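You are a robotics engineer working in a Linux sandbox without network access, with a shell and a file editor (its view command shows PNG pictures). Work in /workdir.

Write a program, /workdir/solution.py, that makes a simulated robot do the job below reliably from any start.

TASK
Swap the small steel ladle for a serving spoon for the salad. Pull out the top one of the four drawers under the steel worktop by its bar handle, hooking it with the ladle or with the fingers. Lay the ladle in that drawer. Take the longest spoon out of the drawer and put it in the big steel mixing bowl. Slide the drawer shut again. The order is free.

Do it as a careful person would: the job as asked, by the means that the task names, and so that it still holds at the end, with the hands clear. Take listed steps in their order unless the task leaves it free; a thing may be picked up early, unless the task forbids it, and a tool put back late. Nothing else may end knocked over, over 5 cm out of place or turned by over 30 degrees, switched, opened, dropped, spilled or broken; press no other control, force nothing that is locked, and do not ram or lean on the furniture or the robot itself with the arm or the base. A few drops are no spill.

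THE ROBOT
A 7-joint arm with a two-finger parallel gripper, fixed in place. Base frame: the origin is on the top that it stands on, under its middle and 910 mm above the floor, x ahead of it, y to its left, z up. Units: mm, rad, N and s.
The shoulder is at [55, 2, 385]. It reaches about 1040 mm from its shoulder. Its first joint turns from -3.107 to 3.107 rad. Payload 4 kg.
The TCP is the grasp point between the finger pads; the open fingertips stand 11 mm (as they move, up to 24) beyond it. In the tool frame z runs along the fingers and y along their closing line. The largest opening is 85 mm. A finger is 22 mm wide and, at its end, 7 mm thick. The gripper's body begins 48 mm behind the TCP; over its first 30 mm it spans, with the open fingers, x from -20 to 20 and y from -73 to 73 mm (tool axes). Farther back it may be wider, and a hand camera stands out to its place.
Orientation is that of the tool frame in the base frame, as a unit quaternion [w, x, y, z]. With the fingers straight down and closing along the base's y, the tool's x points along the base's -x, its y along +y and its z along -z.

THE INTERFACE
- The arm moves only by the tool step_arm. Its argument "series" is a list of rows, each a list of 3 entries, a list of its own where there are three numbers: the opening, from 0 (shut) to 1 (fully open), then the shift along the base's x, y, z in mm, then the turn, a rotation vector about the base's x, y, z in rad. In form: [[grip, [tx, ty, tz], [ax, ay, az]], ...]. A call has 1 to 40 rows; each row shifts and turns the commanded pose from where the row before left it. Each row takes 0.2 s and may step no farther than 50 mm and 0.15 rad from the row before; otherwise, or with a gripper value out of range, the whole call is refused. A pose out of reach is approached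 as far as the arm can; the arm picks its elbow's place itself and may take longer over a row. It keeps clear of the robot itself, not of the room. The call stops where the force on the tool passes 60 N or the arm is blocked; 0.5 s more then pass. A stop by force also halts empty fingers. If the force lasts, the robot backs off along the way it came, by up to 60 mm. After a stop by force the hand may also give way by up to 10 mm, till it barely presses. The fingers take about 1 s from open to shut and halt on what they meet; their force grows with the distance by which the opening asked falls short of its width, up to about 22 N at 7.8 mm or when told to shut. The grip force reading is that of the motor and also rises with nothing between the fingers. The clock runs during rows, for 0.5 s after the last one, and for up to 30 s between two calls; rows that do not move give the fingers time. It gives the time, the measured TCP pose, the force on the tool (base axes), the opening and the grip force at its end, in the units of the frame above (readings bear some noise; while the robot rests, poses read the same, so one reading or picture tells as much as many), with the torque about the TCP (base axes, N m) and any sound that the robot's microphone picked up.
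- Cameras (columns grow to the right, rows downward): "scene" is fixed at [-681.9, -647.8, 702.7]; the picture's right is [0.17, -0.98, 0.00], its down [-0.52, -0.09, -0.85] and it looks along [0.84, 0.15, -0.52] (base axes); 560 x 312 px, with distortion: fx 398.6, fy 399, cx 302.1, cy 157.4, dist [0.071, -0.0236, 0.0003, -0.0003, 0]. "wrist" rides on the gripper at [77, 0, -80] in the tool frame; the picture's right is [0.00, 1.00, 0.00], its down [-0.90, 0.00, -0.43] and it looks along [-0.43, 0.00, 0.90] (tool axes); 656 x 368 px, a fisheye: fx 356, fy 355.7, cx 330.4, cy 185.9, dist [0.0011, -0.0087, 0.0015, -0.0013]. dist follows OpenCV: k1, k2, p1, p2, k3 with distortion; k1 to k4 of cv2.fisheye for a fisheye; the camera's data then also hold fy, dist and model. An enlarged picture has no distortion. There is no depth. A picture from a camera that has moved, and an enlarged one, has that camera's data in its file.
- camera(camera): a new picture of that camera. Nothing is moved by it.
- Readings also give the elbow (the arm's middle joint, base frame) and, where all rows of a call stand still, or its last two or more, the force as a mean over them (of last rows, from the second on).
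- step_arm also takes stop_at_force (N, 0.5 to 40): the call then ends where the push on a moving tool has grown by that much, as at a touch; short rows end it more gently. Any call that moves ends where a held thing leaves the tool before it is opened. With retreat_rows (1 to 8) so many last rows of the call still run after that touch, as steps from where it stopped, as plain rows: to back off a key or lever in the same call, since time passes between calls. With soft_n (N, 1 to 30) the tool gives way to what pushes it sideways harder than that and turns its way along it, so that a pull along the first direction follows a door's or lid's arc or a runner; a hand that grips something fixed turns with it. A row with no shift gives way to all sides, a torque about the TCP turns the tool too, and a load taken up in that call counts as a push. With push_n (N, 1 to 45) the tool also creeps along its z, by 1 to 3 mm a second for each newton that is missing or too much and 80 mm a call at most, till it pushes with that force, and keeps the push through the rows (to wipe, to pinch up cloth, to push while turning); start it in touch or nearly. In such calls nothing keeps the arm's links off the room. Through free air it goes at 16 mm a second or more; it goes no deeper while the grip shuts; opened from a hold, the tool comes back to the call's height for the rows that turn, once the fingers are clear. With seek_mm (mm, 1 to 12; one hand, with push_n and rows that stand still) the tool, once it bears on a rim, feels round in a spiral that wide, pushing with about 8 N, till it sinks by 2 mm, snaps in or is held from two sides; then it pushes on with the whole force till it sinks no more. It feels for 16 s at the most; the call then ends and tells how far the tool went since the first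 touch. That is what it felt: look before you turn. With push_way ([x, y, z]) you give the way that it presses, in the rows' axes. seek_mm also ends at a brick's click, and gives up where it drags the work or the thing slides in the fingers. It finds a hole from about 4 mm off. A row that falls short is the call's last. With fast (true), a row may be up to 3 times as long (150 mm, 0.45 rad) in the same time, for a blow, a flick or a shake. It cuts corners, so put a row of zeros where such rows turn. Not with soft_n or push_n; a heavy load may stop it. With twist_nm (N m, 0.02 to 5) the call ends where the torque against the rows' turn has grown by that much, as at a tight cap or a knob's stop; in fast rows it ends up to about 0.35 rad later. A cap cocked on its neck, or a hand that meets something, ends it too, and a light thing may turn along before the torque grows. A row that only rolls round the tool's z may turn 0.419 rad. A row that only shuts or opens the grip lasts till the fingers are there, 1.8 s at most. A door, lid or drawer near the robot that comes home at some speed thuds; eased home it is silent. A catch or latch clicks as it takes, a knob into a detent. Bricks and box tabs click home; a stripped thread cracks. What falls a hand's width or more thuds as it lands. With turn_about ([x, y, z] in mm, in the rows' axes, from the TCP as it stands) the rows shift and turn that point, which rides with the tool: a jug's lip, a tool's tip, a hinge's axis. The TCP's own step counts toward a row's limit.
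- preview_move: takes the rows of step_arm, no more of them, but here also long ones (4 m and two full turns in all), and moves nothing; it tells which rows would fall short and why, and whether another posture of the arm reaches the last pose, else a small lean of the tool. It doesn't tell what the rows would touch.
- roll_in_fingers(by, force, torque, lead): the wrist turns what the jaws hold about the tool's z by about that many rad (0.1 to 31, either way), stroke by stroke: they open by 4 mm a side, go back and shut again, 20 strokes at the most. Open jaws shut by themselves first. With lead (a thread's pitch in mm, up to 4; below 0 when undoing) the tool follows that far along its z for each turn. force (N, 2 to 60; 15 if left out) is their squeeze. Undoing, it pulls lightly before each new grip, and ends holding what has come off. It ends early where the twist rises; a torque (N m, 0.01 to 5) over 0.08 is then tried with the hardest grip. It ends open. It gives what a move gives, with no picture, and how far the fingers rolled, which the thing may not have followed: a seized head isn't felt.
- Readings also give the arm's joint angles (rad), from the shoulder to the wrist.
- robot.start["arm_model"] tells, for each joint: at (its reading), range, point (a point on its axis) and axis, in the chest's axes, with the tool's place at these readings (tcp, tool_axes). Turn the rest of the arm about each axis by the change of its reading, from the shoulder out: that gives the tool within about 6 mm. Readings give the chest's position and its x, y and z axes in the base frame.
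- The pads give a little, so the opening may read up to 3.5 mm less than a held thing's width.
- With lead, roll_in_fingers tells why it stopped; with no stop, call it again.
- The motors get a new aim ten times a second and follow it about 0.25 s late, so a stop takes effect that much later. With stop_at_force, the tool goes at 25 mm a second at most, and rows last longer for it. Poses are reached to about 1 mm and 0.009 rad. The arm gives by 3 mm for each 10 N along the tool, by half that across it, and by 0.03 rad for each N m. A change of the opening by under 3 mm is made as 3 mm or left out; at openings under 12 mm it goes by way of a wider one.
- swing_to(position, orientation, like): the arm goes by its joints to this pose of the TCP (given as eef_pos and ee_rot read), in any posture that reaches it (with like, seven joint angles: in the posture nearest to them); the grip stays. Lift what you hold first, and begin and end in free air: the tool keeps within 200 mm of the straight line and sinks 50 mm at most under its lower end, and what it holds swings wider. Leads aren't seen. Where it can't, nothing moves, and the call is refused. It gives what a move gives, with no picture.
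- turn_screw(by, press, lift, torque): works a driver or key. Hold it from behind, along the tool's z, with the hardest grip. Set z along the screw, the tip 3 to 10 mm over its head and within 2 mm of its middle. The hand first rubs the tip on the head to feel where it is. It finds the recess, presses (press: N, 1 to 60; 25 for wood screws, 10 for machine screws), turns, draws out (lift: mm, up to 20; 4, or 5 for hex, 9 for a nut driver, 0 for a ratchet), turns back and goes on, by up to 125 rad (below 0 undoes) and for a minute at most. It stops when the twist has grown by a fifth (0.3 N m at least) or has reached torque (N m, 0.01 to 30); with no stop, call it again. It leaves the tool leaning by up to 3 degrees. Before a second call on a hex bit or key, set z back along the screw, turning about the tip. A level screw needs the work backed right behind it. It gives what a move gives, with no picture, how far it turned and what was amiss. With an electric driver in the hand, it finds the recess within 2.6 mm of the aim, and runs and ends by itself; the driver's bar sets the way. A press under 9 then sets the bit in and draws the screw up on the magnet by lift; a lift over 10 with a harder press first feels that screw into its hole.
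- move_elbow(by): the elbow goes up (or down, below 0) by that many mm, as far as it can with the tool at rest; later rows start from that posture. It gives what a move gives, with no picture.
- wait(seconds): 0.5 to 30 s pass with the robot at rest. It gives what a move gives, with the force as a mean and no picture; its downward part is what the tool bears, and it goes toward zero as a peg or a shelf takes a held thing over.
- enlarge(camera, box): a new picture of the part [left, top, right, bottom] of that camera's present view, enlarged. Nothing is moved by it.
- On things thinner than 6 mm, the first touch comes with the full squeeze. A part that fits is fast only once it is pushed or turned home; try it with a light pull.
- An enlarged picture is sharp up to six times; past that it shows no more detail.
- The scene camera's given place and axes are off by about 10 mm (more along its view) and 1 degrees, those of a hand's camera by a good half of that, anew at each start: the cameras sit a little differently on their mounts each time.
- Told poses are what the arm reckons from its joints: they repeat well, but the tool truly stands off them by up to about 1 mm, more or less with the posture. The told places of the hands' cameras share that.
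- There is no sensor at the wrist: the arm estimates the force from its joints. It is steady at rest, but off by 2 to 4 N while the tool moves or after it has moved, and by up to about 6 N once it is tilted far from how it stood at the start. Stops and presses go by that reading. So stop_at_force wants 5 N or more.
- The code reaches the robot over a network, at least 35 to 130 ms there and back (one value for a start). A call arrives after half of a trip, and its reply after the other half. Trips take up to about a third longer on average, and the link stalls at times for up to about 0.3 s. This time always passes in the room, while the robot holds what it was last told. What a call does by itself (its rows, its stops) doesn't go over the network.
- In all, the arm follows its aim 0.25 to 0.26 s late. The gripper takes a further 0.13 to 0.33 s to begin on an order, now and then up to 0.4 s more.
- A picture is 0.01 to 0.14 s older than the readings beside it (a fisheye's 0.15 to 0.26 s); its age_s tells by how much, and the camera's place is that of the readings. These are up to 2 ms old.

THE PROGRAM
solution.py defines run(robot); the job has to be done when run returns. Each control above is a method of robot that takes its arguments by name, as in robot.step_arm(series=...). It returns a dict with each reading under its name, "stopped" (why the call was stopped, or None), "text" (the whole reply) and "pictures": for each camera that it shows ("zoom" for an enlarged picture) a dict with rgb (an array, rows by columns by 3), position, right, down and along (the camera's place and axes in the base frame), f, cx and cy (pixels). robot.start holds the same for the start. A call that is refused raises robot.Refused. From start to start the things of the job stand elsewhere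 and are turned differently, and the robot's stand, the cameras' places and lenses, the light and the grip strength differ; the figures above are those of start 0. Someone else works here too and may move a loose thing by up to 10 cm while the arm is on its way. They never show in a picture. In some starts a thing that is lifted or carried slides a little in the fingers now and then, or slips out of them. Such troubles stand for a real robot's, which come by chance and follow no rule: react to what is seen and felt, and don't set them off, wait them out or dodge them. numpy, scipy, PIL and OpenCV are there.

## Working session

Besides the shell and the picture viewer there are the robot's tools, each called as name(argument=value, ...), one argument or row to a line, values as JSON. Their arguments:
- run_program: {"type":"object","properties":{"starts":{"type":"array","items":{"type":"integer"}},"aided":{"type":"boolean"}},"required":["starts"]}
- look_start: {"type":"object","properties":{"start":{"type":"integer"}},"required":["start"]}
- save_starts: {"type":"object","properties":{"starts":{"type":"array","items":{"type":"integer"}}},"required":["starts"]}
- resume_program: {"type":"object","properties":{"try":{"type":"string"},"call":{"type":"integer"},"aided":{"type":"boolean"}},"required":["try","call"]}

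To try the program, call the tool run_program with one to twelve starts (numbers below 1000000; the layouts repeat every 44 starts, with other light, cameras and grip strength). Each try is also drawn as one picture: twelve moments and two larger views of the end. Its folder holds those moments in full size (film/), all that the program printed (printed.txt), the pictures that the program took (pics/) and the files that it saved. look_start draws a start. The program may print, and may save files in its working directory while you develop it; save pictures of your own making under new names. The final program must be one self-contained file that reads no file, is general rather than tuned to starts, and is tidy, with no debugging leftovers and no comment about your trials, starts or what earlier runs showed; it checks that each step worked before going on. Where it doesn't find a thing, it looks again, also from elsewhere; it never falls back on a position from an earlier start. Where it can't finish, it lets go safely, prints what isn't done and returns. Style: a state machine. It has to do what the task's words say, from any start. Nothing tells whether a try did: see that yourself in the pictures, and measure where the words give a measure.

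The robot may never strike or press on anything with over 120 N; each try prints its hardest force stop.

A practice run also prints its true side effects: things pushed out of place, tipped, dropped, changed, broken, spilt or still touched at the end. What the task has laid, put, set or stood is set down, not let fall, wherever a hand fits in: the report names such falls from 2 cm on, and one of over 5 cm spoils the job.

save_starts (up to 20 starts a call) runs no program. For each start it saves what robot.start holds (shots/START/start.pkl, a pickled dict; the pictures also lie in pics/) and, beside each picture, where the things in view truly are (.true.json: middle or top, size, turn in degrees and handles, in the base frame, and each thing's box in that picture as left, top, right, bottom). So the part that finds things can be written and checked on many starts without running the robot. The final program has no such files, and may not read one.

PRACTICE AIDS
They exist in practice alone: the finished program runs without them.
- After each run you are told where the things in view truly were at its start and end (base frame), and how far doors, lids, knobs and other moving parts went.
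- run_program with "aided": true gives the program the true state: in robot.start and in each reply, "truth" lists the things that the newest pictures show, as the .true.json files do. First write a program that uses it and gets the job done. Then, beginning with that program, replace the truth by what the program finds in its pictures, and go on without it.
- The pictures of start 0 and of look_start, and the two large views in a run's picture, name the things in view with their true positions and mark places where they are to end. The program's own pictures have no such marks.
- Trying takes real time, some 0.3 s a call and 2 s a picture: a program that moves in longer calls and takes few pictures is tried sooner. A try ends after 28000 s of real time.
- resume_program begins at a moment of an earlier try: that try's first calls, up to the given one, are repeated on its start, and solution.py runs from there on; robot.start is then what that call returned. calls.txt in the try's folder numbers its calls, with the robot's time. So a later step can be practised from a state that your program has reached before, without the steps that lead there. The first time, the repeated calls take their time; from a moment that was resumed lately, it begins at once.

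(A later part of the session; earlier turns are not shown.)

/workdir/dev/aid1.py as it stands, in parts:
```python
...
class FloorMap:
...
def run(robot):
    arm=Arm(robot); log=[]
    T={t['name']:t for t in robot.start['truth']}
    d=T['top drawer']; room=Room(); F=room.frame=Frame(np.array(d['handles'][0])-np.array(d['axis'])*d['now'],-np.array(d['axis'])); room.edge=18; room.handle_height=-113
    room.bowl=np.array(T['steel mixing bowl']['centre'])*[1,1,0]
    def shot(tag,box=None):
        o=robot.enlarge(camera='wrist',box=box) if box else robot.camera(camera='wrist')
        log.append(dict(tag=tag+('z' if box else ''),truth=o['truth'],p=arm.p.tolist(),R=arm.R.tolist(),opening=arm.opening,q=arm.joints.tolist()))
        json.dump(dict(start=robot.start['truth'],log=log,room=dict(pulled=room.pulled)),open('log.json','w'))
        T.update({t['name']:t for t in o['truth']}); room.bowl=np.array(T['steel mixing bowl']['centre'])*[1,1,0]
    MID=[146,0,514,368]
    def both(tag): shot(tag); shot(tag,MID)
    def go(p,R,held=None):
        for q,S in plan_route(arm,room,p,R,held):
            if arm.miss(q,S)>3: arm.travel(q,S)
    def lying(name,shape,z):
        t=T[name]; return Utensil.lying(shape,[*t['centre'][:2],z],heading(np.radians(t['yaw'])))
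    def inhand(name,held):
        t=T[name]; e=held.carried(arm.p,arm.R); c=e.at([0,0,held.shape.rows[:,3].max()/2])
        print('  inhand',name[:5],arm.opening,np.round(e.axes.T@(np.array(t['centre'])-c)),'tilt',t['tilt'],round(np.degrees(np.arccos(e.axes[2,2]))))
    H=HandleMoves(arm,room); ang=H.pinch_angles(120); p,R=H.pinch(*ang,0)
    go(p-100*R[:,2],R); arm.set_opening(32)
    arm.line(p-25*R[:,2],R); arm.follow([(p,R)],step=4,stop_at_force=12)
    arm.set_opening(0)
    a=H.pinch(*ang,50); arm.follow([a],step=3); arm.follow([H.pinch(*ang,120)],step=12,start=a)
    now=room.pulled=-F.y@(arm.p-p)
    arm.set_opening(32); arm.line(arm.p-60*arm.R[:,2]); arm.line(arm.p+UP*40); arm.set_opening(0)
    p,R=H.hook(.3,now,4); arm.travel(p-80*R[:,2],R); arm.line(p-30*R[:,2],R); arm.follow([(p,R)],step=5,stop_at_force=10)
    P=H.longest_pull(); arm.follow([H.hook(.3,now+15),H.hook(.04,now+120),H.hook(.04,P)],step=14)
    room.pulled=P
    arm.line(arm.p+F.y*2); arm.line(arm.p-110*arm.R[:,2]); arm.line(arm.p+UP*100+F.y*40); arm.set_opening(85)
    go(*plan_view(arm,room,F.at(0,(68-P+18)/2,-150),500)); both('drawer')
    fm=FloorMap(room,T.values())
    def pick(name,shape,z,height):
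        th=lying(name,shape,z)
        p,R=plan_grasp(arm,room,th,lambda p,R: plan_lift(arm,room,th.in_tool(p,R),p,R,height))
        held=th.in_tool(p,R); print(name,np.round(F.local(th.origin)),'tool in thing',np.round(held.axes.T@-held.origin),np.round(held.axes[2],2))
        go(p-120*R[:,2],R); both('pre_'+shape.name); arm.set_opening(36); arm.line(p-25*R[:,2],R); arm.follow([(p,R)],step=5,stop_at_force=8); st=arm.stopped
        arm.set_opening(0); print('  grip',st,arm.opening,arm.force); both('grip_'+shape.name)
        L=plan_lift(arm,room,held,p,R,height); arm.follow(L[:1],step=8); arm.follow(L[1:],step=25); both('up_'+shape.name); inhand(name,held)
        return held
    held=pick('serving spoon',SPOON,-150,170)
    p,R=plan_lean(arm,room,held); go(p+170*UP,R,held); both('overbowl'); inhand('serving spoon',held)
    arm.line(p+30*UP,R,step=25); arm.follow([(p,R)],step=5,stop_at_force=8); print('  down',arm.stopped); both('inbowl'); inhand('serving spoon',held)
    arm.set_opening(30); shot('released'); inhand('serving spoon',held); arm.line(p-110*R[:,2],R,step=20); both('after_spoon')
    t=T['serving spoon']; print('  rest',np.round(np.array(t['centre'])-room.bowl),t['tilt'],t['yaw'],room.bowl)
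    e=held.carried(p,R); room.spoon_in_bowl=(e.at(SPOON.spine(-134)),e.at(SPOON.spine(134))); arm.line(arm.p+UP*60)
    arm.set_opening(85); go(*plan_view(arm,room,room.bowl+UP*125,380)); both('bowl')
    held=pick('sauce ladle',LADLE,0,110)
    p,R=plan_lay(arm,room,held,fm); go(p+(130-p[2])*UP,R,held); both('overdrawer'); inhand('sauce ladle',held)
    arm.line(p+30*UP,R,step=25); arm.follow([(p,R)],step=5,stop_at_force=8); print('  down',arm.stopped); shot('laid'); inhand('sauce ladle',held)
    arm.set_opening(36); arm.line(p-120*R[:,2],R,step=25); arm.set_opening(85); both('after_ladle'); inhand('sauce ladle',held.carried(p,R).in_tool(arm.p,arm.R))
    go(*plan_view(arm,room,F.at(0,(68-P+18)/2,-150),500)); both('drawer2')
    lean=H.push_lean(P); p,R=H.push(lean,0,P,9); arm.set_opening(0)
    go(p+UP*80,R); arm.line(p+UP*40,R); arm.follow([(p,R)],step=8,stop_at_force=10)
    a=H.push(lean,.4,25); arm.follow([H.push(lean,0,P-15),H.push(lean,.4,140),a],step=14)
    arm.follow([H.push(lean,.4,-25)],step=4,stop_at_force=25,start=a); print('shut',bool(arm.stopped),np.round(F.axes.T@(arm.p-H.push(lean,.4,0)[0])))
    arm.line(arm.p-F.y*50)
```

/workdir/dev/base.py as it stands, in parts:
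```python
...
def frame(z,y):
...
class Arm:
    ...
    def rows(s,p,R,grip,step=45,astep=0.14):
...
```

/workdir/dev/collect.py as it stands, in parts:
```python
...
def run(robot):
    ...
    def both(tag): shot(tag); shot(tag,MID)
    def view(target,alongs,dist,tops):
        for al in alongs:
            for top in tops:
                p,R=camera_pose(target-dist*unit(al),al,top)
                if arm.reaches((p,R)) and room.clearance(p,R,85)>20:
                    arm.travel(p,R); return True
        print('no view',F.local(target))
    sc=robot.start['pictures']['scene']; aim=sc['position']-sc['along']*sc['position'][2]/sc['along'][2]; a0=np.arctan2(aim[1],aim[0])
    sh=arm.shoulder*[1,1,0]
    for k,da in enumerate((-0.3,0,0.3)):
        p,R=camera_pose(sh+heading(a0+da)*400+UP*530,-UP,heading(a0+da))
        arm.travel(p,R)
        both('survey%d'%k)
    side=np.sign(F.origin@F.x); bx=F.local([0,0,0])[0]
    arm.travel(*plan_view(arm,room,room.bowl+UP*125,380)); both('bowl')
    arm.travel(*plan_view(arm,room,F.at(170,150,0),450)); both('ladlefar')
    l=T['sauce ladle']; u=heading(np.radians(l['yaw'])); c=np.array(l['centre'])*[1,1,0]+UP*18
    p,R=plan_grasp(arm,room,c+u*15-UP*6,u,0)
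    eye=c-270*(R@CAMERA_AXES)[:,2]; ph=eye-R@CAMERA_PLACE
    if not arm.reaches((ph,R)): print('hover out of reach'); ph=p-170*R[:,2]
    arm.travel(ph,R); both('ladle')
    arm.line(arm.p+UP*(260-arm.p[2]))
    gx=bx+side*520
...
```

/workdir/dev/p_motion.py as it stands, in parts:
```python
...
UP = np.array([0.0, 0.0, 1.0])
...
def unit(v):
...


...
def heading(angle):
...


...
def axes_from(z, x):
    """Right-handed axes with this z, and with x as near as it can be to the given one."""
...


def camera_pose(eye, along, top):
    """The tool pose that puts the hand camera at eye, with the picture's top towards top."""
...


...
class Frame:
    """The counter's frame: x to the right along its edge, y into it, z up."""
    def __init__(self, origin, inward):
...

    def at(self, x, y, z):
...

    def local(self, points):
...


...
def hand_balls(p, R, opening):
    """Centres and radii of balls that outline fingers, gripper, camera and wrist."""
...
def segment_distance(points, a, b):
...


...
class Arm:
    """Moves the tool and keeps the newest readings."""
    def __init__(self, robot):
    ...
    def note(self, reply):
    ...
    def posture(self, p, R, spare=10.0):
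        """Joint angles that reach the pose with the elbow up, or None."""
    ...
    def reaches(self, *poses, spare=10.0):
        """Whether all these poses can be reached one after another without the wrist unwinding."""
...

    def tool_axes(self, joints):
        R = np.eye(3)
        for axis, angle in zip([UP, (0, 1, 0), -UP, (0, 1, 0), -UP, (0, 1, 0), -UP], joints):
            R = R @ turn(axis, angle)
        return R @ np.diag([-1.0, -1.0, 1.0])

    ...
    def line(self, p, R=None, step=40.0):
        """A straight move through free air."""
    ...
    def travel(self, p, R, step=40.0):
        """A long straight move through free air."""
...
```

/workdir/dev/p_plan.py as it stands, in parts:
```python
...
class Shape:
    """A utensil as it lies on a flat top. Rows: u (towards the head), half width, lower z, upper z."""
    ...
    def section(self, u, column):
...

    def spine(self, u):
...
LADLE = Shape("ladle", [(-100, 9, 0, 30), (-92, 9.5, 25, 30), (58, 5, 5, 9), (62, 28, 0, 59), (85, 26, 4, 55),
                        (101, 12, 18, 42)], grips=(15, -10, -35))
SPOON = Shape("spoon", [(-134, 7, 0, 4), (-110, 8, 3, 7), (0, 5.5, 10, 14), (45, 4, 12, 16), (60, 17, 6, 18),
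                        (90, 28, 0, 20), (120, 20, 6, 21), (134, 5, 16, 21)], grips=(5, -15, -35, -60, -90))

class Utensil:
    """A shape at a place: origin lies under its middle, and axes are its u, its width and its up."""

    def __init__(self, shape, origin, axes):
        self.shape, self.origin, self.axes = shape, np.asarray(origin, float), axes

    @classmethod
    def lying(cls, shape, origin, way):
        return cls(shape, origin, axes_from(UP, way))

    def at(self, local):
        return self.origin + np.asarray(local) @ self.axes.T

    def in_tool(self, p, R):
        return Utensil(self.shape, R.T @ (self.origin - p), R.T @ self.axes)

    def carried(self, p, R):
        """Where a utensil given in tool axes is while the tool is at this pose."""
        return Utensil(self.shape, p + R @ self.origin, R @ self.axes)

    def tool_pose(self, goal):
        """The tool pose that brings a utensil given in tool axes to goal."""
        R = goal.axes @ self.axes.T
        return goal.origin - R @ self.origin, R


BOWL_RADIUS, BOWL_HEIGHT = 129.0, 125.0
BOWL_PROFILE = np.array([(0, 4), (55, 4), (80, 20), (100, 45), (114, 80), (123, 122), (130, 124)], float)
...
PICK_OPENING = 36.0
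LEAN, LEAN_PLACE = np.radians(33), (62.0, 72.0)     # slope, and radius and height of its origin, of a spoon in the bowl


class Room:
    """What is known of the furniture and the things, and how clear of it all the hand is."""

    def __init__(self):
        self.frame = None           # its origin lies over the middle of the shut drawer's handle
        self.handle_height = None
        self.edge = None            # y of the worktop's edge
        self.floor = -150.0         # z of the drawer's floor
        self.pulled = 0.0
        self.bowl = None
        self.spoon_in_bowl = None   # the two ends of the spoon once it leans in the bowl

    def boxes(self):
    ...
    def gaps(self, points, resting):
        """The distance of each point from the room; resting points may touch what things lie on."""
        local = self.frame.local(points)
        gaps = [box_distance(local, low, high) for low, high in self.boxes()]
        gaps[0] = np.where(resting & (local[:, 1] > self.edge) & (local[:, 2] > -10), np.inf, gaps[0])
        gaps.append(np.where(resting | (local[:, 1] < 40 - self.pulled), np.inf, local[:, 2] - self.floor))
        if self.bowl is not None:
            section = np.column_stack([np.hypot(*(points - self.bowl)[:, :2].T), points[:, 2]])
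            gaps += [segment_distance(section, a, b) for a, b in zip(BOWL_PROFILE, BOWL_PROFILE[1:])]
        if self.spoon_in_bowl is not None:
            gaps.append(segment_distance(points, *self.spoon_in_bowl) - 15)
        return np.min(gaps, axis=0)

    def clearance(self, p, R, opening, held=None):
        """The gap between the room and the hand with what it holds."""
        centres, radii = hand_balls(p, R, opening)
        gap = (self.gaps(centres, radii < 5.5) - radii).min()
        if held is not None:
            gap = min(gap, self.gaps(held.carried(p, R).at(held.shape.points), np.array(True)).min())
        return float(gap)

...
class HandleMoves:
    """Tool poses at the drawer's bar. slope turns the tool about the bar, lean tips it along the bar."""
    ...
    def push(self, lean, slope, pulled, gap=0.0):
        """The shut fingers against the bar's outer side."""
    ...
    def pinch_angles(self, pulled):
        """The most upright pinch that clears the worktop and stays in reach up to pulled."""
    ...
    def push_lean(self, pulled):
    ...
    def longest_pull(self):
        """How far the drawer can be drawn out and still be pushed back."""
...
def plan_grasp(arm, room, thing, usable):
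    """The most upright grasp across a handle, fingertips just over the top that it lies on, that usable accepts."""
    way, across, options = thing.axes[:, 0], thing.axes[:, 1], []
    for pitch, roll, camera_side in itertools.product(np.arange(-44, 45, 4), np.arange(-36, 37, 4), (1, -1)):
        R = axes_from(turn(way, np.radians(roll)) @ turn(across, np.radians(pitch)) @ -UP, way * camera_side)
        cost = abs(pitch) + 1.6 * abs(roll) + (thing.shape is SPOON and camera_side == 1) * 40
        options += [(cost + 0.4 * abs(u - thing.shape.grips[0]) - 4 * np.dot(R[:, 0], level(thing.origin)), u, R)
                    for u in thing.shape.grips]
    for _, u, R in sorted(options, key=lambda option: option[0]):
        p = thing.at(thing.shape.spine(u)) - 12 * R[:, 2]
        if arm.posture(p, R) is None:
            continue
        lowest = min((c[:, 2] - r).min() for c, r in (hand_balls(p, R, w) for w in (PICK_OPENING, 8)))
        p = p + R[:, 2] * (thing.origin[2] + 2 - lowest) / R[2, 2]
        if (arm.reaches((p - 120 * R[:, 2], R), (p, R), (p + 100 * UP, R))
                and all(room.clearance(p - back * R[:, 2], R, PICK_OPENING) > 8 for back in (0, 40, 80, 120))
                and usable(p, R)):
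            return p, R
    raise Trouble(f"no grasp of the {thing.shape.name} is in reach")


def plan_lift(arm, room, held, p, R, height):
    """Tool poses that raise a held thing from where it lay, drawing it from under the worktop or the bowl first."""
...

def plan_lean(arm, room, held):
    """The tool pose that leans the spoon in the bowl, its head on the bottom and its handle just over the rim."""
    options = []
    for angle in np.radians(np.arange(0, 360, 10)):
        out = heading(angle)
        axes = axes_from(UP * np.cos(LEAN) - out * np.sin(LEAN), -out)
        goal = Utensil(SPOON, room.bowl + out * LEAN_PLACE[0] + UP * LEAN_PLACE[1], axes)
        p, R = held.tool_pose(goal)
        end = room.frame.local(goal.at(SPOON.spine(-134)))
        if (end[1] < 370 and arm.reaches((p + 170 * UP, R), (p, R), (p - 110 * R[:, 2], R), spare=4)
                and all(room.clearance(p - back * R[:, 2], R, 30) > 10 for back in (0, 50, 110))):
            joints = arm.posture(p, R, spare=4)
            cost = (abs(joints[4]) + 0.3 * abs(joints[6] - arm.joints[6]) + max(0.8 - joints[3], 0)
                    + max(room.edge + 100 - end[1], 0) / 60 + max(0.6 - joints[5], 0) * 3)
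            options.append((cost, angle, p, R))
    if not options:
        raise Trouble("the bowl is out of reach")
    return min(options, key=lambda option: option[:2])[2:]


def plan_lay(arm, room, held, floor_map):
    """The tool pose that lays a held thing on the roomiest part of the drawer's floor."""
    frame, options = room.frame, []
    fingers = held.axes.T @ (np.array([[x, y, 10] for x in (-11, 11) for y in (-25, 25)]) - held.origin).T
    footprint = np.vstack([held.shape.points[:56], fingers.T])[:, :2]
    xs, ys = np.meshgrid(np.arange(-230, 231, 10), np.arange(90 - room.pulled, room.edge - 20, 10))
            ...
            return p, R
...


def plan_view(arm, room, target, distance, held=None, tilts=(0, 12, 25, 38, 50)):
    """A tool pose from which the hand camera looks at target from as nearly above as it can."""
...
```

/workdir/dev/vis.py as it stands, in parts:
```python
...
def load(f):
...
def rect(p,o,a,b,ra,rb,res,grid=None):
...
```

View /workdir/dev/m.png

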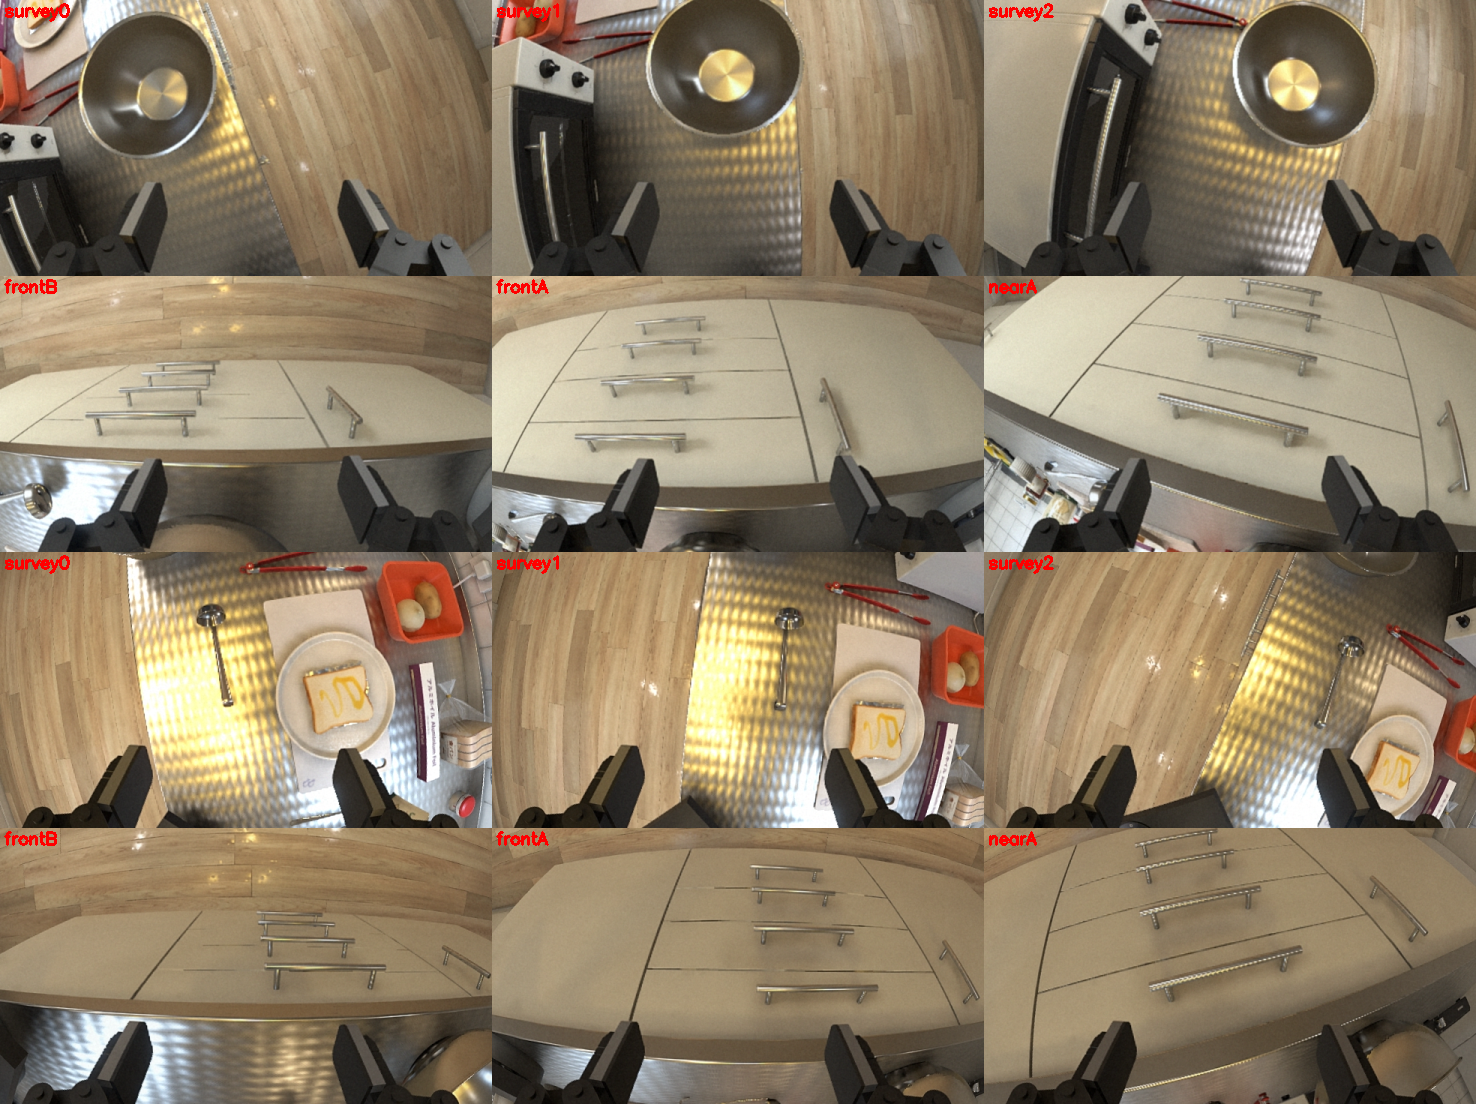

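```bash
cd /workdir; python3 - <<'E'
s=open('dev/p_motion.py').read()
s=s.replace('''    def tool_axes(self, joints):''','''    def balls(self, p, R, opening):
        """Centres and radii of balls that outline the hand and, with the elbow up, the forearm."""
        centres, radii = hand_balls(p, R, opening)
        wrist = p - self.hand * R[:, 2]
        distance, way = np.linalg.norm(wrist - self.shoulder), unit(wrist - self.shoulder)
        along = min((distance ** 2 + self.upper ** 2 - self.fore ** 2) / (2 * distance), self.upper)
        elbow = self.shoulder + along * way + np.sqrt(max(self.upper ** 2 - along ** 2, 0)) * axes_from(way, UP)[:, 0]
        shares = np.linspace(0.15, 1, 6)
        return np.vstack([centres, wrist + np.outer(shares, elbow - wrist)]), np.append(radii, 50 + 20 * shares)

    def tool_axes(self, joints):''')
open('dev/p_motion.py','w').write(s)
s=open('dev/p_plan.py').read()
s=s.replace('''    def __init__(self):
        self.frame = None ''','''    def __init__(self, arm):
        self.arm = arm
        self.frame = None ''')
s=s.replace('''        centres, radii = hand_balls(p, R, opening)
        gap =''','''        centres, radii = self.arm.balls(p, R, opening)
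        gap =''')
open('dev/p_plan.py','w').write(s)
s=open('dev/aid1.py').read()
s=s.replace("room=Room();","room=Room(arm);")
s=s.replace('''    H=HandleMoves(arm,room); ang''','''    def view(target,alongs,dist,tops):
        for al in alongs:
            for top in tops:
                p,R=camera_pose(target-dist*unit(al),al,top)
                if arm.reaches((p,R)) and room.clearance(p,R,85)>20:
                    go(p,R); return True
        print('no view',F.local(target))
    sc=robot.start['pictures']['scene']; aim=sc['position']-sc['along']*sc['position'][2]/sc['along'][2]; a0=np.arctan2(aim[1],aim[0])
    sh=arm.shoulder*[1,1,0]
    for k,da in enumerate((-0.3,0,0.3)):
        p,R=camera_pose(sh+heading(a0+da)*400+UP*530,-UP,heading(a0+da))
        arm.travel(p,R)
        shot('survey%d'%k)
    side=np.sign(F.origin@F.x); bx=F.local([0,0,0])[0]
    gx=bx+side*520
    for nm,x in(('topnear',-side*180),('topfar',side*180)):
        go(*plan_view(arm,room,F.at(x,170,0),500)); both(nm)
    view(F.at(gx,0,-113),[F.y*.38-UP*.92],400,[-F.y]); shot('frontB')
    view(F.at(gx,0,-160),[F.y*.72-UP*.69,F.y*.72-UP*.69+F.x*side*.2,F.y*.72-UP*.69+F.x*side*.4],430,[-F.y]); shot('frontA')
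    view(F.at(0,0,-113),[F.y*.8-UP*.6+F.x*side*k for k in(0,.2,.4,.6,.8,1.)],330,[-F.y]); shot('nearA',MID)
    view(F.at(0,0,-113),[F.y*.34-UP*.94+F.x*side*k for k in(0,.2,.4,.6,.8,1.)],330,[-F.y]); shot('nearB',MID)
    H=HandleMoves(arm,room); ang''')
s=s.replace('''    fm=FloorMap''','''    if view(F.at(0,330-P,-150),[F.y*.7-UP+F.x*side*k for k in np.arange(0,2,.2)],520,[-F.y,-F.y+F.x*side]): both('obl35')
    fm=FloorMap''')
s=s.replace("both('grip_'+shape.name)","").replace("both('inbowl')","shot('inbowl')").replace("shot('released'); inhand('serving spoon',held); ","").replace("both('up_'+shape.name)","shot('up_'+shape.name)").replace("both('overdrawer')","shot('overdrawer')")
s=s.replace("""print('  inhand',name[:5],arm.opening,np.round(e.axes.T@(np.array(t['centre'])-c)),'tilt',t['tilt'],round(np.degrees(np.arccos(e.axes[2,2]))))""","""print(' |',np.round(e.axes.T@(np.array(t['centre'])-c)).astype(int),t['tilt']-round(np.degrees(np.arccos(e.axes[2,2]))),end='')""")
s=s.replace("print('  down',arm.stopped)","print(' down',bool(arm.stopped),end='')").replace("print('  grip',st,arm.opening,arm.force)","print(' grip',bool(st),arm.opening,end='')")
s=s.replace("print(name,np.round(F.local(th.origin)),'tool in thing',np.round(held.axes.T@-held.origin),np.round(held.axes[2],2))","print(shape.name,np.round(F.local(th.origin))[:2],np.round(held.axes.T@-held.origin),np.round(held.axes[2,:2],1),end='')")
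s=s.replace("print('  rest',np.round(np.array(t['centre'])-room.bowl),t['tilt'],t['yaw'],room.bowl)","print(' rest',round(np.hypot(*(np.array(t['centre'])-room.bowl)[:2])),t['centre'][2],t['tilt'])")
open('dev/aid1.py','w').write(s)
E
cat > dev/t_plan.py <<'E'
exec(open('dev/p_motion.py').read()); exec(open('dev/p_plan.py').read())
import pickle, json, time
class Rb: pass
for i in range(44):
    r=Rb(); r.start=pickle.load(open(f'shots/{i}/start.pkl','rb')); arm=Arm(r)
    T={}
    for c in('scene','wrist'):
        for t in json.load(open(f'shots/{i}/pics/000_{c}.true.json'))['things']: T[t['name']]=t
    d=T['top drawer']; room=Room(arm); room.frame=Frame(d['handles'][0],-np.array(d['axis'])); room.edge=18; room.handle_height=-113
    room.bowl=np.array(T['steel mixing bowl']['centre'])*[1,1,0]
    t0=time.time(); F=room.frame; out=[i,int(F.local([0,0,0])[0]),F.local(room.bowl)[:2].astype(int).tolist()]
    try:
        H=HandleMoves(arm,room); ang=H.pinch_angles(120); P=H.longest_pull(); out+=[np.degrees(ang).round().astype(int).tolist(),int(P),round(room.clearance(*H.push(H.push_lean(P),.4,0),0))]
        room.pulled=P
        sp=Utensil.lying(SPOON,F.at(46,-60,-150),F.y); p,R=plan_grasp(arm,room,sp,lambda p,R:plan_lift(arm,room,sp.in_tool(p,R),p,R,170)); held=sp.in_tool(p,R)
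        p,R=plan_lean(arm,room,held); e=held.carried(p,R); room.spoon_in_bowl=(e.at(SPOON.spine(-134)),e.at(SPOON.spine(134))); out+=['end',F.local(room.spoon_in_bowl[0])[:2].astype(int).tolist()]
        l=T['sauce ladle']; th=Utensil.lying(LADLE,[*l['centre'][:2],0],heading(np.radians(l['yaw'])))
        p,R=plan_grasp(arm,room,th,lambda p,R:plan_lift(arm,room,th.in_tool(p,R),p,R,110)); held=th.in_tool(p,R)
        out+=['ladle',np.degrees(np.arcsin(held.axes[2,:2])).round().astype(int).tolist()]
        room.pulled=0; out+=[round(room.clearance(*H.push(H.push_lean(P),.4,0),0))]
    except Trouble as e: out.append(e)
    print(*out,round(time.time()-t0,1))
E
python3 dev/t_plan.py; cat dev/p_motion.py dev/p_plan.py dev/aid1.py dev/spy.py > solution.py
```

```text
0 -649 [-358, 185] [25, 40] 385 15 the bowl is out of reach 0.7
1 -649 [-254, 117] [25, 40] 440 18 end [-411, 190] ladle [-20, -4] 18 0.7
2 -600 [-251, 184] [25, 40] 440 18 end [-383, 295] ladle [0, 0] 18 0.5
3 -650 [-130, 158] [25, 40] 390 15 end [-280, 244] ladle [0, 0] 15 0.6
4 -700 [-130, 156] [30, 40] 340 15 end [-287, 83] ladle [-32, 0] 15 0.7
5 -700 [-275, 149] [25, 40] 400 15 end [-437, 208] ladle [-4, 0] 15 0.7
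6 -650 [-284, 230] [25, 40] 440 15 end [-446, 289] ladle [-20, -4] 15 0.5
7 550 [-367, 187] [25, 40] 440 18 the bowl is out of reach 0.4
8 -700 [-259, 136] [25, 40] 400 15 end [-421, 195] ladle [0, 28] 15 1.3
9 -599 [-295, 152] [25, 40] 375 11 the bowl is out of reach 0.7
10 650 [-130, 158] [25, 40] 440 15 end [-216, 308] ladle [-12, 0] 15 0.7
11 650 [-235, 143] [25, 40] 440 15 end [-408, 143] ladle [0, 0] 15 0.5
12 550 [-282, 143] [25, 40] 440 18 end [-444, 202] ladle [0, -4] 18 0.5
13 -650 [-130, 158] [25, 40] 440 15 end [-292, 217] ladle [20, 0] 15 0.5
14 550 [-130, 158] [25, 40] 440 18 end [-43, 308] ladle [-8, 0] 18 0.5
15 550 [-254, 218] [25, 40] 440 18 end [-404, 131] ladle [0, 0] 18 0.5
16 -600 [-300, 222] [25, 40] 420 15 the bowl is out of reach 0.4
17 -599 [-234, 211] [25, 40] 440 15 end [-391, 284] ladle [0, 0] 15 0.5
18 -700 [-130, 156] [30, 40] 340 15 end [-287, 83] ladle [36, 0] 15 0.8
19 650 [-245, 137] [25, 40] 440 15 end [-418, 137] ladle [0, 0] 15 0.5
20 -650 [-130, 158] [25, 40] 390 15 end [-280, 244] ladle [8, 0] 15 0.5
21 -649 [-348, 211] [25, 40] 440 18 the bowl is out of reach 0.4
22 -700 [-296, 231] [25, 40] 375 15 end [-469, 216] ladle [0, -8] 15 0.5
23 -599 [-258, 265] [25, 40] 370 15 end [-400, 364] ladle [0, 0] 15 0.5
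24 649 [-185, 122] [25, 40] 385 15 end [-358, 107] ladle [0, 0] 15 0.5
25 -650 [-341, 248] [25, 40] 440 15 the bowl is out of reach 0.4
26 -650 [-325, 183] [25, 40] 440 15 the bowl is out of reach 0.4
27 -649 [-205, 136] [25, 40] 385 15 end [-347, 235] ladle [-16, 0] 15 0.7
28 -600 [-29, 117] [25, 40] 440 15 end [-161, 228] ladle [0, 36] 15 0.6
29 -650 [-130, 158] [25, 40] 440 15 end [-280, 71] ladle [-32, 14] 15 0.6
30 -450 [-62, 120] [25, 40] 440 18 end [-219, 194] ladle [0, 0] 18 0.5
31 -649 [-130, 158] [25, 40] 440 18 end [-272, 58] ladle [-8, 0] 18 0.6
32 -700 [-255, 153] [30, 40] 340 15 end [-422, 198] ladle [4, 12] 15 0.7
33 -549 [-267, 154] [25, 40] 440 18 the bowl is out of reach 0.4
34 -649 [-253, 193] [25, 40] 385 15 end [-395, 93] ladle [4, -16] 15 0.7
35 550 [-303, 259] [25, 40] 440 18 end [-473, 289] ladle [-4, 0] 18 0.5
36 -650 [-130, 158] [25, 40] 440 15 end [-292, 217] ladle [0, 0] 15 0.5
37 -750 [-302, 149] [30, 40] 345 15 end [-464, 208] ladle [-40, -3] 15 0.7
38 -599 [-246, 194] [25, 40] 370 15 end [-369, 316] ladle [-20, 0] 15 0.5
39 550 [-130, 158] [25, 40] 440 18 end [-43, 308] ladle [20, -4] 18 0.5
40 -650 [-130, 158] [25, 40] 440 15 end [-280, 71] ladle [-4, 12] 15 0.5
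41 -649 [-183, 117] [25, 40] 440 18 end [-340, 190] ladle [0, 20] 18 0.5
42 550 [-268, 269] [25, 40] 440 18 end [-438, 238] ladle [-4, 0] 18 0.5
43 -649 [-260, 194] [25, 40] 440 18 end [-360, 52] ladle [-28, 0] 18 0.5
```

```bash
cd /workdir; cat > /tmp/c.py <<'E'
exec(open('dev/p_motion.py').read()); exec(open('dev/p_plan.py').read())
import pickle, json, time
class Rb: pass
for i in (0,7,9,21):
    r=Rb(); r.start=pickle.load(open(f'shots/{i}/start.pkl','rb')); arm=Arm(r)
    T={}
    for c in('scene','wrist'):
        for t in json.load(open(f'shots/{i}/pics/000_{c}.true.json'))['things']: T[t['name']]=t
    d=T['top drawer']; room=Room(arm); F=room.frame=Frame(d['handles'][0],-np.array(d['axis'])); room.edge=18; room.handle_height=-113
    room.bowl=np.array(T['steel mixing bowl']['centre'])*[1,1,0]; room.pulled=400
    sp=Utensil.lying(SPOON,F.at(46,-60,-150),F.y); p,R=plan_grasp(arm,room,sp,lambda p,R:plan_lift(arm,room,sp.in_tool(p,R),p,R,170)); held=sp.in_tool(p,R)
    print(i,F.local(arm.shoulder).round(),F.local(room.bowl).round(),arm.upper,arm.fore,arm.hand,arm.limits[:,1])
    for a in range(0,360,30):
        out=F.axes@heading(np.radians(a)); axes=axes_from(UP*np.cos(LEAN)-out*np.sin(LEAN),-out)
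        goal=Utensil(SPOON,room.bowl+out*LEAN_PLACE[0]+UP*LEAN_PLACE[1],axes); p,R=held.tool_pose(goal)
        w=p-arm.hand*R[:,2]-arm.shoulder
        print('  ',a,int(np.linalg.norm(w)),int(np.hypot(*w[:2])),[None if q is None else q[3:].round(1).tolist() for q in (arm.posture(*x,spare=4) for x in((p+170*UP,R),(p,R),(p-110*R[:,2],R)))],round(room.clearance(p,R,30)))
E
python3 /tmp/c.py
```

```text
0 [-608.  161.  385.] [-359.  186.    0.] 420.81252357789924 314.4077130097161 309.50012924068386 [3.05433 2.19911 3.05433 2.53073 3.05433 2.04204 3.05433]
   0 131 126 [None, None, None] 44
   30 149 145 [None, None, None] 44
   60 206 204 [None, None, None] 44
   90 270 268 [[2.3, -0.7, 0.9, 2.5], None, [2.3, -0.7, 0.7, 2.8]] 44
   120 324 322 [[2.2, -0.5, 1.1, 2.7], None, [2.1, -0.4, 0.9, 2.8]] 44
   150 360 359 [[2.1, -0.2, 1.2, 2.9], None, [2.0, -0.2, 1.1, 2.9]] 44
   180 376 374 [None, None, None] 44
   210 369 367 [None, None, None] 44
   240 340 338 [[2.1, 0.4, 1.1, -2.7], None, [2.0, 0.3, 1.0, -2.9]] 44
   270 292 290 [[2.3, 0.6, 1.0, -2.6], None, [2.3, 0.6, 0.8, -2.8]] 42
   300 232 229 [None, None, None] 44
   330 169 166 [None, None, None] 44
7 [490. 118. 385.] [-367.  187.    0.] 420.80743814718863 314.4083491257826 309.50003231017604 [3.05433 2.19911 3.05433 2.53073 3.05433 2.04204 3.05433]
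   0 965 965 [None, None, None] 44
   30 948 948 [None, None, None] 44
   60 910 910 [None, None, None] 44
   90 857 857 [None, None, None] 44
   120 804 804 [None, None, None] 44
   150 765 765 [None, None, [0.4, 0.3, 1.0, -0.6]] 44
   180 754 754 [None, None, [0.6, -0.1, 0.8, 0.1]] 44
   210 775 774 [None, None, None] 44
   240 820 819 [None, None, None] 44
   270 874 874 [None, None, None] 44
   300 924 923 [None, None, None] 44
   330 956 956 [None, None, None] 44
9 [-557.  211.  385.] [-296.  153.    0.] 420.82982308767043 314.3881200045574 309.53250233214607 [3.05433 2.19911 3.05433 2.53073 3.05433 2.04204 3.05433]
   0 152 148 [None, None, None] 44
   30 198 195 [None, None, None] 44
   60 261 259 [[2.4, -0.8, 0.8, 2.4], None, None] 44
   90 321 319 [[2.2, -0.5, 1.0, 2.6], None, [2.2, -0.5, 0.9, 2.8]] 44
   120 365 364 [[2.1, -0.3, 1.2, 2.8], None, [2.0, -0.3, 1.1, 2.9]] 44
   150 390 388 [None, None, None] 44
   180 392 390 [None, None, None] 44
   210 371 369 [[2.0, 0.3, 1.2, -2.8], None, [1.9, 0.3, 1.1, -2.9]] 44
   240 329 327 [[2.2, 0.5, 1.1, -2.6], None, [2.1, 0.5, 0.9, -2.8]] 44
   270 272 270 [[2.3, 0.8, 0.9, -2.4], None, [2.4, 0.8, 0.7, -2.8]] 44
   300 208 205 [None, None, None] 44
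   330 157 153 [None, None, None] 44
21 [-607.   76.  385.] [-349.  211.    0.] 420.83670229674595 314.47902950753326 309.530386230496 [3.05433 2.19911 3.05433 2.53073 3.05433 2.04204 3.05433]
   0 193 190 [None, None, None] 44
   30 170 167 [None, None, None] 44
   60 201 198 [None, None, None] 44
   90 261 258 [[2.4, -0.9, 0.7, 2.3], None, None] 44
   120 324 322 [[2.2, -0.6, 1.0, 2.5], None, [2.2, -0.6, 0.8, 2.7]] 44
   150 375 374 [[2.0, -0.4, 1.2, 2.7], None, [1.9, -0.4, 1.0, 2.8]] 44
   180 408 406 [[1.9, -0.2, 1.3, 2.9], None, None] 44
   210 418 416 [None, None, None] 44
   240 404 403 [[1.9, 0.2, 1.3, -2.9], None, [1.8, 0.2, 1.2, -2.9]] 34
   270 368 367 [[2.1, 0.4, 1.1, -2.6], None, [2.0, 0.4, 1.0, -2.8]] 19
   300 314 313 [[2.2, 0.7, 0.9, -2.4], None, [2.2, 0.7, 0.8, -2.7]] 34
   330 251 248 [None, None, None] 44
```

```bash
cd /workdir; grep -n -E "camera|enlarge" runs/016_start4/calls.txt | head -40 | cut -c1-80; cat > dev/probe2.py <<'E'
import json
def run(robot):
    arm=Arm.__new__(Arm); arm.robot=robot; arm.grip=0.0
    arm.note(robot.wait(seconds=.5))
    o=robot.camera(camera='scene'); sc=o['pictures']['scene']
    tgt=arm.p*[1,1,0]+UP*300; tgt[:2]*=0.8
    los=unit(tgt-sc['position']); x=unit(np.cross(los,UP)); x*=np.sign(x@arm.R[:,0])
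    z=np.cross(x,los); z*=-np.sign(z[2]); R=axes_from(z,x)
    arm.line(arm.p+UP*100); arm.line(tgt,R)
    d=arm.p-sc['position']; u=sc['cx']+sc['f']*(d@sc['right'])/(d@sc['along']); v=sc['cy']+sc['f']*(d@sc['down'])/(d@sc['along'])
    o=robot.enlarge(camera='scene',box=[int(u-70),int(v-40),int(u+70),int(v+40)])
    json.dump(dict(p=arm.p.tolist(),R=arm.R.tolist(),truth=o.get('truth')),open('log.json','w'))
E
cat dev/p_motion.py dev/probe2.py > solution.py
```

```text
23:23 47.1 s camera
24:24 47.2 s enlarge
26:26 50.8 s camera
27:27 50.9 s enlarge
32:32 57.0 s camera
33:33 57.0 s enlarge
36:36 62.5 s camera
37:37 62.6 s enlarge
40:40 72.3 s camera
41:41 72.4 s enlarge
44:44 76.1 s camera
45:45 76.2 s enlarge
47:47 77.7 s camera
49:49 79.6 s camera
50:50 79.7 s enlarge
54:54 88.0 s camera
55:55 88.1 s enlarge
57:57 91.7 s camera
58:58 91.9 s enlarge
63:63 98.5 s camera
64:64 98.7 s enlarge
67:67 101.7 s camera
68:68 101.8 s enlarge
70:70 104.4 s camera
71:71 104.5 s enlarge
74:74 109.0 s camera
78:78 114.0 s camera
79:79 114.1 s enlarge
81:81 116.5 s camera
82:82 116.5 s enlarge
```

resume_program(
  try="016_start4",
  call=37,
  aided=true,
)

```text
start 4: the program ran to its end; ended at 68 s after 5 calls; force stops 0; side effects: serving spoon is still touched; picture: runs/017_start4/film.png
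truly, at the start (base frame, mm): top drawer middle [585.0, -405.0, -131.0], slid to 0.0 (shut 0.0, open 475.0); sauce ladle middle [639.0, -664.0, 30.0], turned 148.0 degrees; steel mixing bowl middle [431.0, -375.0, 63.0], turned -45.0 degrees
truly, at the end (base frame, mm): top drawer middle [346.0, -644.0, -131.0], slid to 337.9 (shut 0.0, open 475.0); sauce ladle middle [639.0, -664.0, 30.0], turned 148.0 degrees; top drawer inside top [393.0, -597.0, -150.0], turned -45.0 degrees; serving spoon middle [283.0, -562.0, 285.0], turned 117.0 degrees; steel mixing bowl middle [431.0, -375.0, 63.0], turned -45.0 degrees; soup spoon middle [323.0, -551.0, -140.0], turned 47.0 degrees; fork middle [283.0, -500.0, -139.0], turned 45.0 degrees
truly, parts that move: top drawer slides from 0 (shut) to 475 (open) mm: 0 at the start, 0 to 337.9 on the way, 337.9 at the end; second drawer slides from 0 (shut) to 475 (open) mm: 0 at the start, 0 to 0 on the way, 0 at the end; third drawer slides from 0 (shut) to 475 (open) mm: 0 at the start, 0 to 0 on the way, 0 at the end
```

```bash
cd /workdir; ls runs/017_start4/pics | tail -4; cat > /tmp/d.py <<'E'
import sys; sys.path.insert(0,'dev')
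from vis import *
L=json.load(open('runs/017_start4/log.json')); p=np.array(L['p']); R=np.array(L['R'])
pic=load(sorted(glob.glob('runs/017_start4/pics/*zoom.png'))[-1])
print([t for t in L['truth'] if 'serving' in t['name']], p, R.round(2))
im=rect(pic,p,R[:,0],-R[:,2],(-170,170),(-70,40),0.25,grid=10)
cv2.imwrite('dev/m.png',im)
E
python3 /tmp/d.py
```

```text
050_scene.json
050_scene.png
053_zoom.json
053_zoom.png
[{'name': 'serving spoon', 'centre': [283.0, -562.0, 285.0], 'size': [268.0, 57.0, 21.0], 'yaw': 117.0, 'tilt': 31, 'foot_top_z': [249.0, 321.0], 'handles': [[299.0, -595.0, 288.0]]}] [ 286.2 -554.6  299.9] [[ 0.42 -0.81 -0.42]
 [-0.91 -0.37 -0.2 ]
 [ 0.    0.46 -0.89]]
```

View /workdir/dev/m.png

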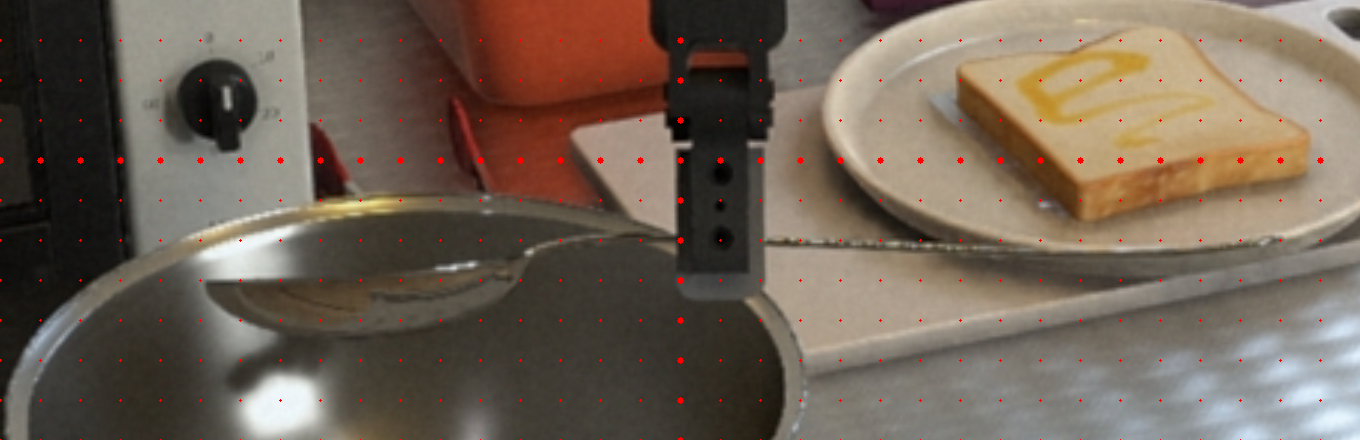

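```bash
cd /workdir; python3 - <<'E'
s=open('dev/p_plan.py').read()
old=s[s.index('SPOON = Shape'):s.index('class Utensil')]
s=s.replace(old,'''SPOON = Shape("spoon", [(-134, 6, 0, 3), (-114, 8, 0, 3), (-64, 7, 5, 8), (6, 5, 14, 16), (29, 4, 17, 20),
                        (54, 5, 12, 17), (66, 19, 6, 15), (95, 28, 0, 16), (120, 20, 5, 17), (134, 4, 15, 17)],
              grips=(12, -8, -28, -48, -68))


''')
s=s.replace("LEAN, LEAN_PLACE = np.radians(33), (62.0, 72.0)     # slope, and radius and height of its origin, of a spoon in the bowl\n","")
s=s.replace('''        if self.spoon_in_bowl is not None:
            gaps.append(segment_distance(points, *self.spoon_in_bowl) - 15)
''','''        if self.spoon_in_bowl is not None:
            gaps.append(segment_distance(points, *self.spoon_in_bowl.ends()) - 15)
''')
s=s.replace("        self.spoon_in_bowl = None   # the two ends of the spoon once it leans in the bowl\n","        self.ladle = None\n        self.spoon_in_bowl = None\n")
s=s.replace('''    def in_tool(self''','''    def ends(self):
        """The end of the handle and the end of the head."""
        return [self.at(self.shape.spine(u)) for u in self.shape.rows[[0, -1], 0]]

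    def in_tool(self''')
old=s[s.index('def plan_lean'):s.index('def plan_lay')]
s=s.replace(old,'''def leaning_spoon(bowl, out, lean):
    """The spoon with its head just over the bowl's bottom and its handle just over the rim, towards out."""
    axes = axes_from(UP * np.cos(lean) - out * np.sin(lean), -out)
    u = np.arange(SPOON.rows[0, 0], SPOON.rows[-1, 0], 2.0)
    underside = np.column_stack([u, 0 * u, SPOON.section(u, 2)]) @ axes.T
    on_rim = underside[np.argmin(np.abs(underside[:, 2] - underside[:, 2].min() + BOWL_PROFILE[0, 1] - BOWL_HEIGHT))]
    return Utensil(SPOON, bowl + out * (BOWL_RADIUS - 4) + UP * (BOWL_HEIGHT + 2) - on_rim, axes)


def plan_lean(arm, room, held):
    """The tool pose that leans the spoon in the bowl with its handle out of the way, or None."""
    options = []
    for lean, angle in itertools.product(np.radians([38.5, 45]), np.radians(np.arange(0, 360, 10))):
        goal = leaning_spoon(room.bowl, heading(angle), lean)
        p, R = held.tool_pose(goal)
        joints, end = arm.posture(p, R, spare=4), goal.ends()[0]
        depth = room.frame.local(end)[1]
        if joints is None or depth > 370 or np.hypot(*(end - arm.shoulder)[:2]) < 140:
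            continue
        near_ladle = 0 if room.ladle is None else max(260 - np.hypot(*(end - room.ladle.origin)[:2]), 0)
        cost = (8 * lean + 0.5 * abs(joints[4]) + 2 * max(abs(joints[6]) - 2, 0) + max(0.8 - joints[3], 0)
                + 3 * max(0.6 - joints[5], 0) + (max(room.edge + 100 - depth, 0) + near_ladle) / 60)
        options.append((cost, p, R))
    for _, p, R in sorted(options, key=lambda option: option[0]):
        if (arm.reaches((p + 160 * UP, R), (p, R), (p - 110 * R[:, 2], R), spare=4)
                and all(room.clearance(p - back * R[:, 2], R, 30) > 10 for back in (0, 50, 110))):
            return p, R
    return None


''')
s=s.replace("(thing.origin[2] + 2 - lowest)","(thing.origin[2] + np.clip(thing.shape.spine(u)[2] - 6, 0.5, 2.5) - lowest)")
open('dev/p_plan.py','w').write(s)
s=open('dev/t_plan.py').read()
s=s.replace("lambda p,R:plan_lift(arm,room,sp.in_tool(p,R),p,R,170))","lambda p,R:plan_lean(arm,room,sp.in_tool(p,R)) and plan_lift(arm,room,sp.in_tool(p,R),p,R,170))")
s=s.replace("room.spoon_in_bowl=(e.at(SPOON.spine(-134)),e.at(SPOON.spine(134))); out+=['end',F.local(room.spoon_in_bowl[0])[:2].astype(int).tolist()]","room.spoon_in_bowl=e; out+=['sp',np.degrees(np.arcsin(held.axes[2,:2])).round().astype(int).tolist(),int(np.sign(held.axes[0,0])),round(np.degrees(np.arccos(e.axes[2,2]))),'end',F.local(e.ends()[0])[:2].astype(int).tolist(),arm.posture(p,R,4)[3:].round(1)]")
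s=s.replace("        room.pulled=P\n","        room.pulled=P; l=T['sauce ladle']; room.ladle=Utensil.lying(LADLE,[*l['centre'][:2],0],heading(np.radians(l['yaw'])))\n")
s=s.replace("out+=[np.degrees(ang).round().astype(int).tolist(),int(P),round(room.clearance(*H.push(H.push_lean(P),.4,0),0))]","")
open('dev/t_plan.py','w').write(s)
s=open('dev/aid1.py').read()
s=s.replace("lambda p,R: plan_lift(arm,room,th.in_tool(p,R),p,R,height))","lambda p,R: (shape is LADLE or plan_lean(arm,room,th.in_tool(p,R))) and plan_lift(arm,room,th.in_tool(p,R),p,R,height))")
s=s.replace("room.spoon_in_bowl=(e.at(SPOON.spine(-134)),e.at(SPOON.spine(134)))","room.spoon_in_bowl=e").replace("go(p+170*UP,R,held)","go(p+160*UP,R,held)")
s=s.replace("    held=pick('serving spoon'","    room.ladle=lying('sauce ladle',LADLE,0)\n    held=pick('serving spoon'")
open('dev/aid1.py','w').write(s)
E
python3 dev/t_plan.py | awk 'NR%3==1 || /reach/'; cat dev/p_motion.py dev/p_plan.py dev/aid1.py dev/spy.py > solution.py
```

```text
0 -649 [-358, 185] sp [4, -4] -1 38 end [-481, 308] [ 2.1 -0.4  0.7  2.9] ladle [0, 0] 15 0.6
3 -650 [-130, 158] sp [0, 0] -1 38 end [-189, 321] [ 1.5 -0.6  1.1  2.6] ladle [0, 0] 15 0.5
6 -650 [-284, 230] sp [0, 0] -1 38 end [-434, 316] [ 1.9 -0.5  0.9  2.9] ladle [-20, -4] 15 0.5
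9 -599 [-295, 152] sp [0, -4] -1 38 end [-395, 294] [ 2.  -0.3  0.9  2.9] ladle [24, 0] 11 0.6
12 550 [-282, 143] sp [4, 0] -1 38 end [-414, 254] [ 0.8  0.7  0.7 -1.2] ladle [0, -4] 18 0.5
15 550 [-254, 218] sp [4, 0] -1 38 end [-340, 368] [ 0.8  0.7  0.9 -1.5] ladle [0, 0] 18 0.5
18 -700 [-130, 156] sp [0, -8] -1 38 end [-114, 329] [ 1.3 -0.7  1.1  2.3] ladle [36, 0] 15 0.6
21 -649 [-348, 211] sp [0, -4] -1 38 end [-516, 256] [ 1.9 -0.3  0.9  2.9] ladle [-20, 0] 18 0.6
24 649 [-185, 122] sp [0, 0] -1 38 end [-328, 221] [ 0.8  0.8  0.7 -1.3] ladle [0, 0] 15 0.5
27 -649 [-205, 136] sp [0, 0] -1 38 end [-279, 293] [ 1.7 -0.5  1.   2.8] ladle [-16, 0] 15 0.6
30 -450 [-62, 120] sp [4, 0] -1 38 end [-185, 243] [ 1.9 -0.5  0.9  2.9] ladle [0, 0] 18 0.5
33 -549 [-267, 154] sp [4, -4] -1 38 end [-425, 228] [ 2.1 -0.4  0.8  2.9] ladle [4, 0] 18 0.6
36 -650 [-130, 158] sp [0, 0] -1 38 end [-189, 321] [ 1.6 -0.7  1.   2.6] ladle [0, 0] 15 0.5
39 550 [-130, 158] sp [4, 0] -1 38 end [-189, 321] [ 1.3  0.9  0.8 -2. ] ladle [20, -4] 18 0.5
42 550 [-268, 269] sp [4, 0] -1 38 end [-431, 209] [ 0.9 -0.6  0.6  1.1] ladle [-4, 0] 18 0.5
```

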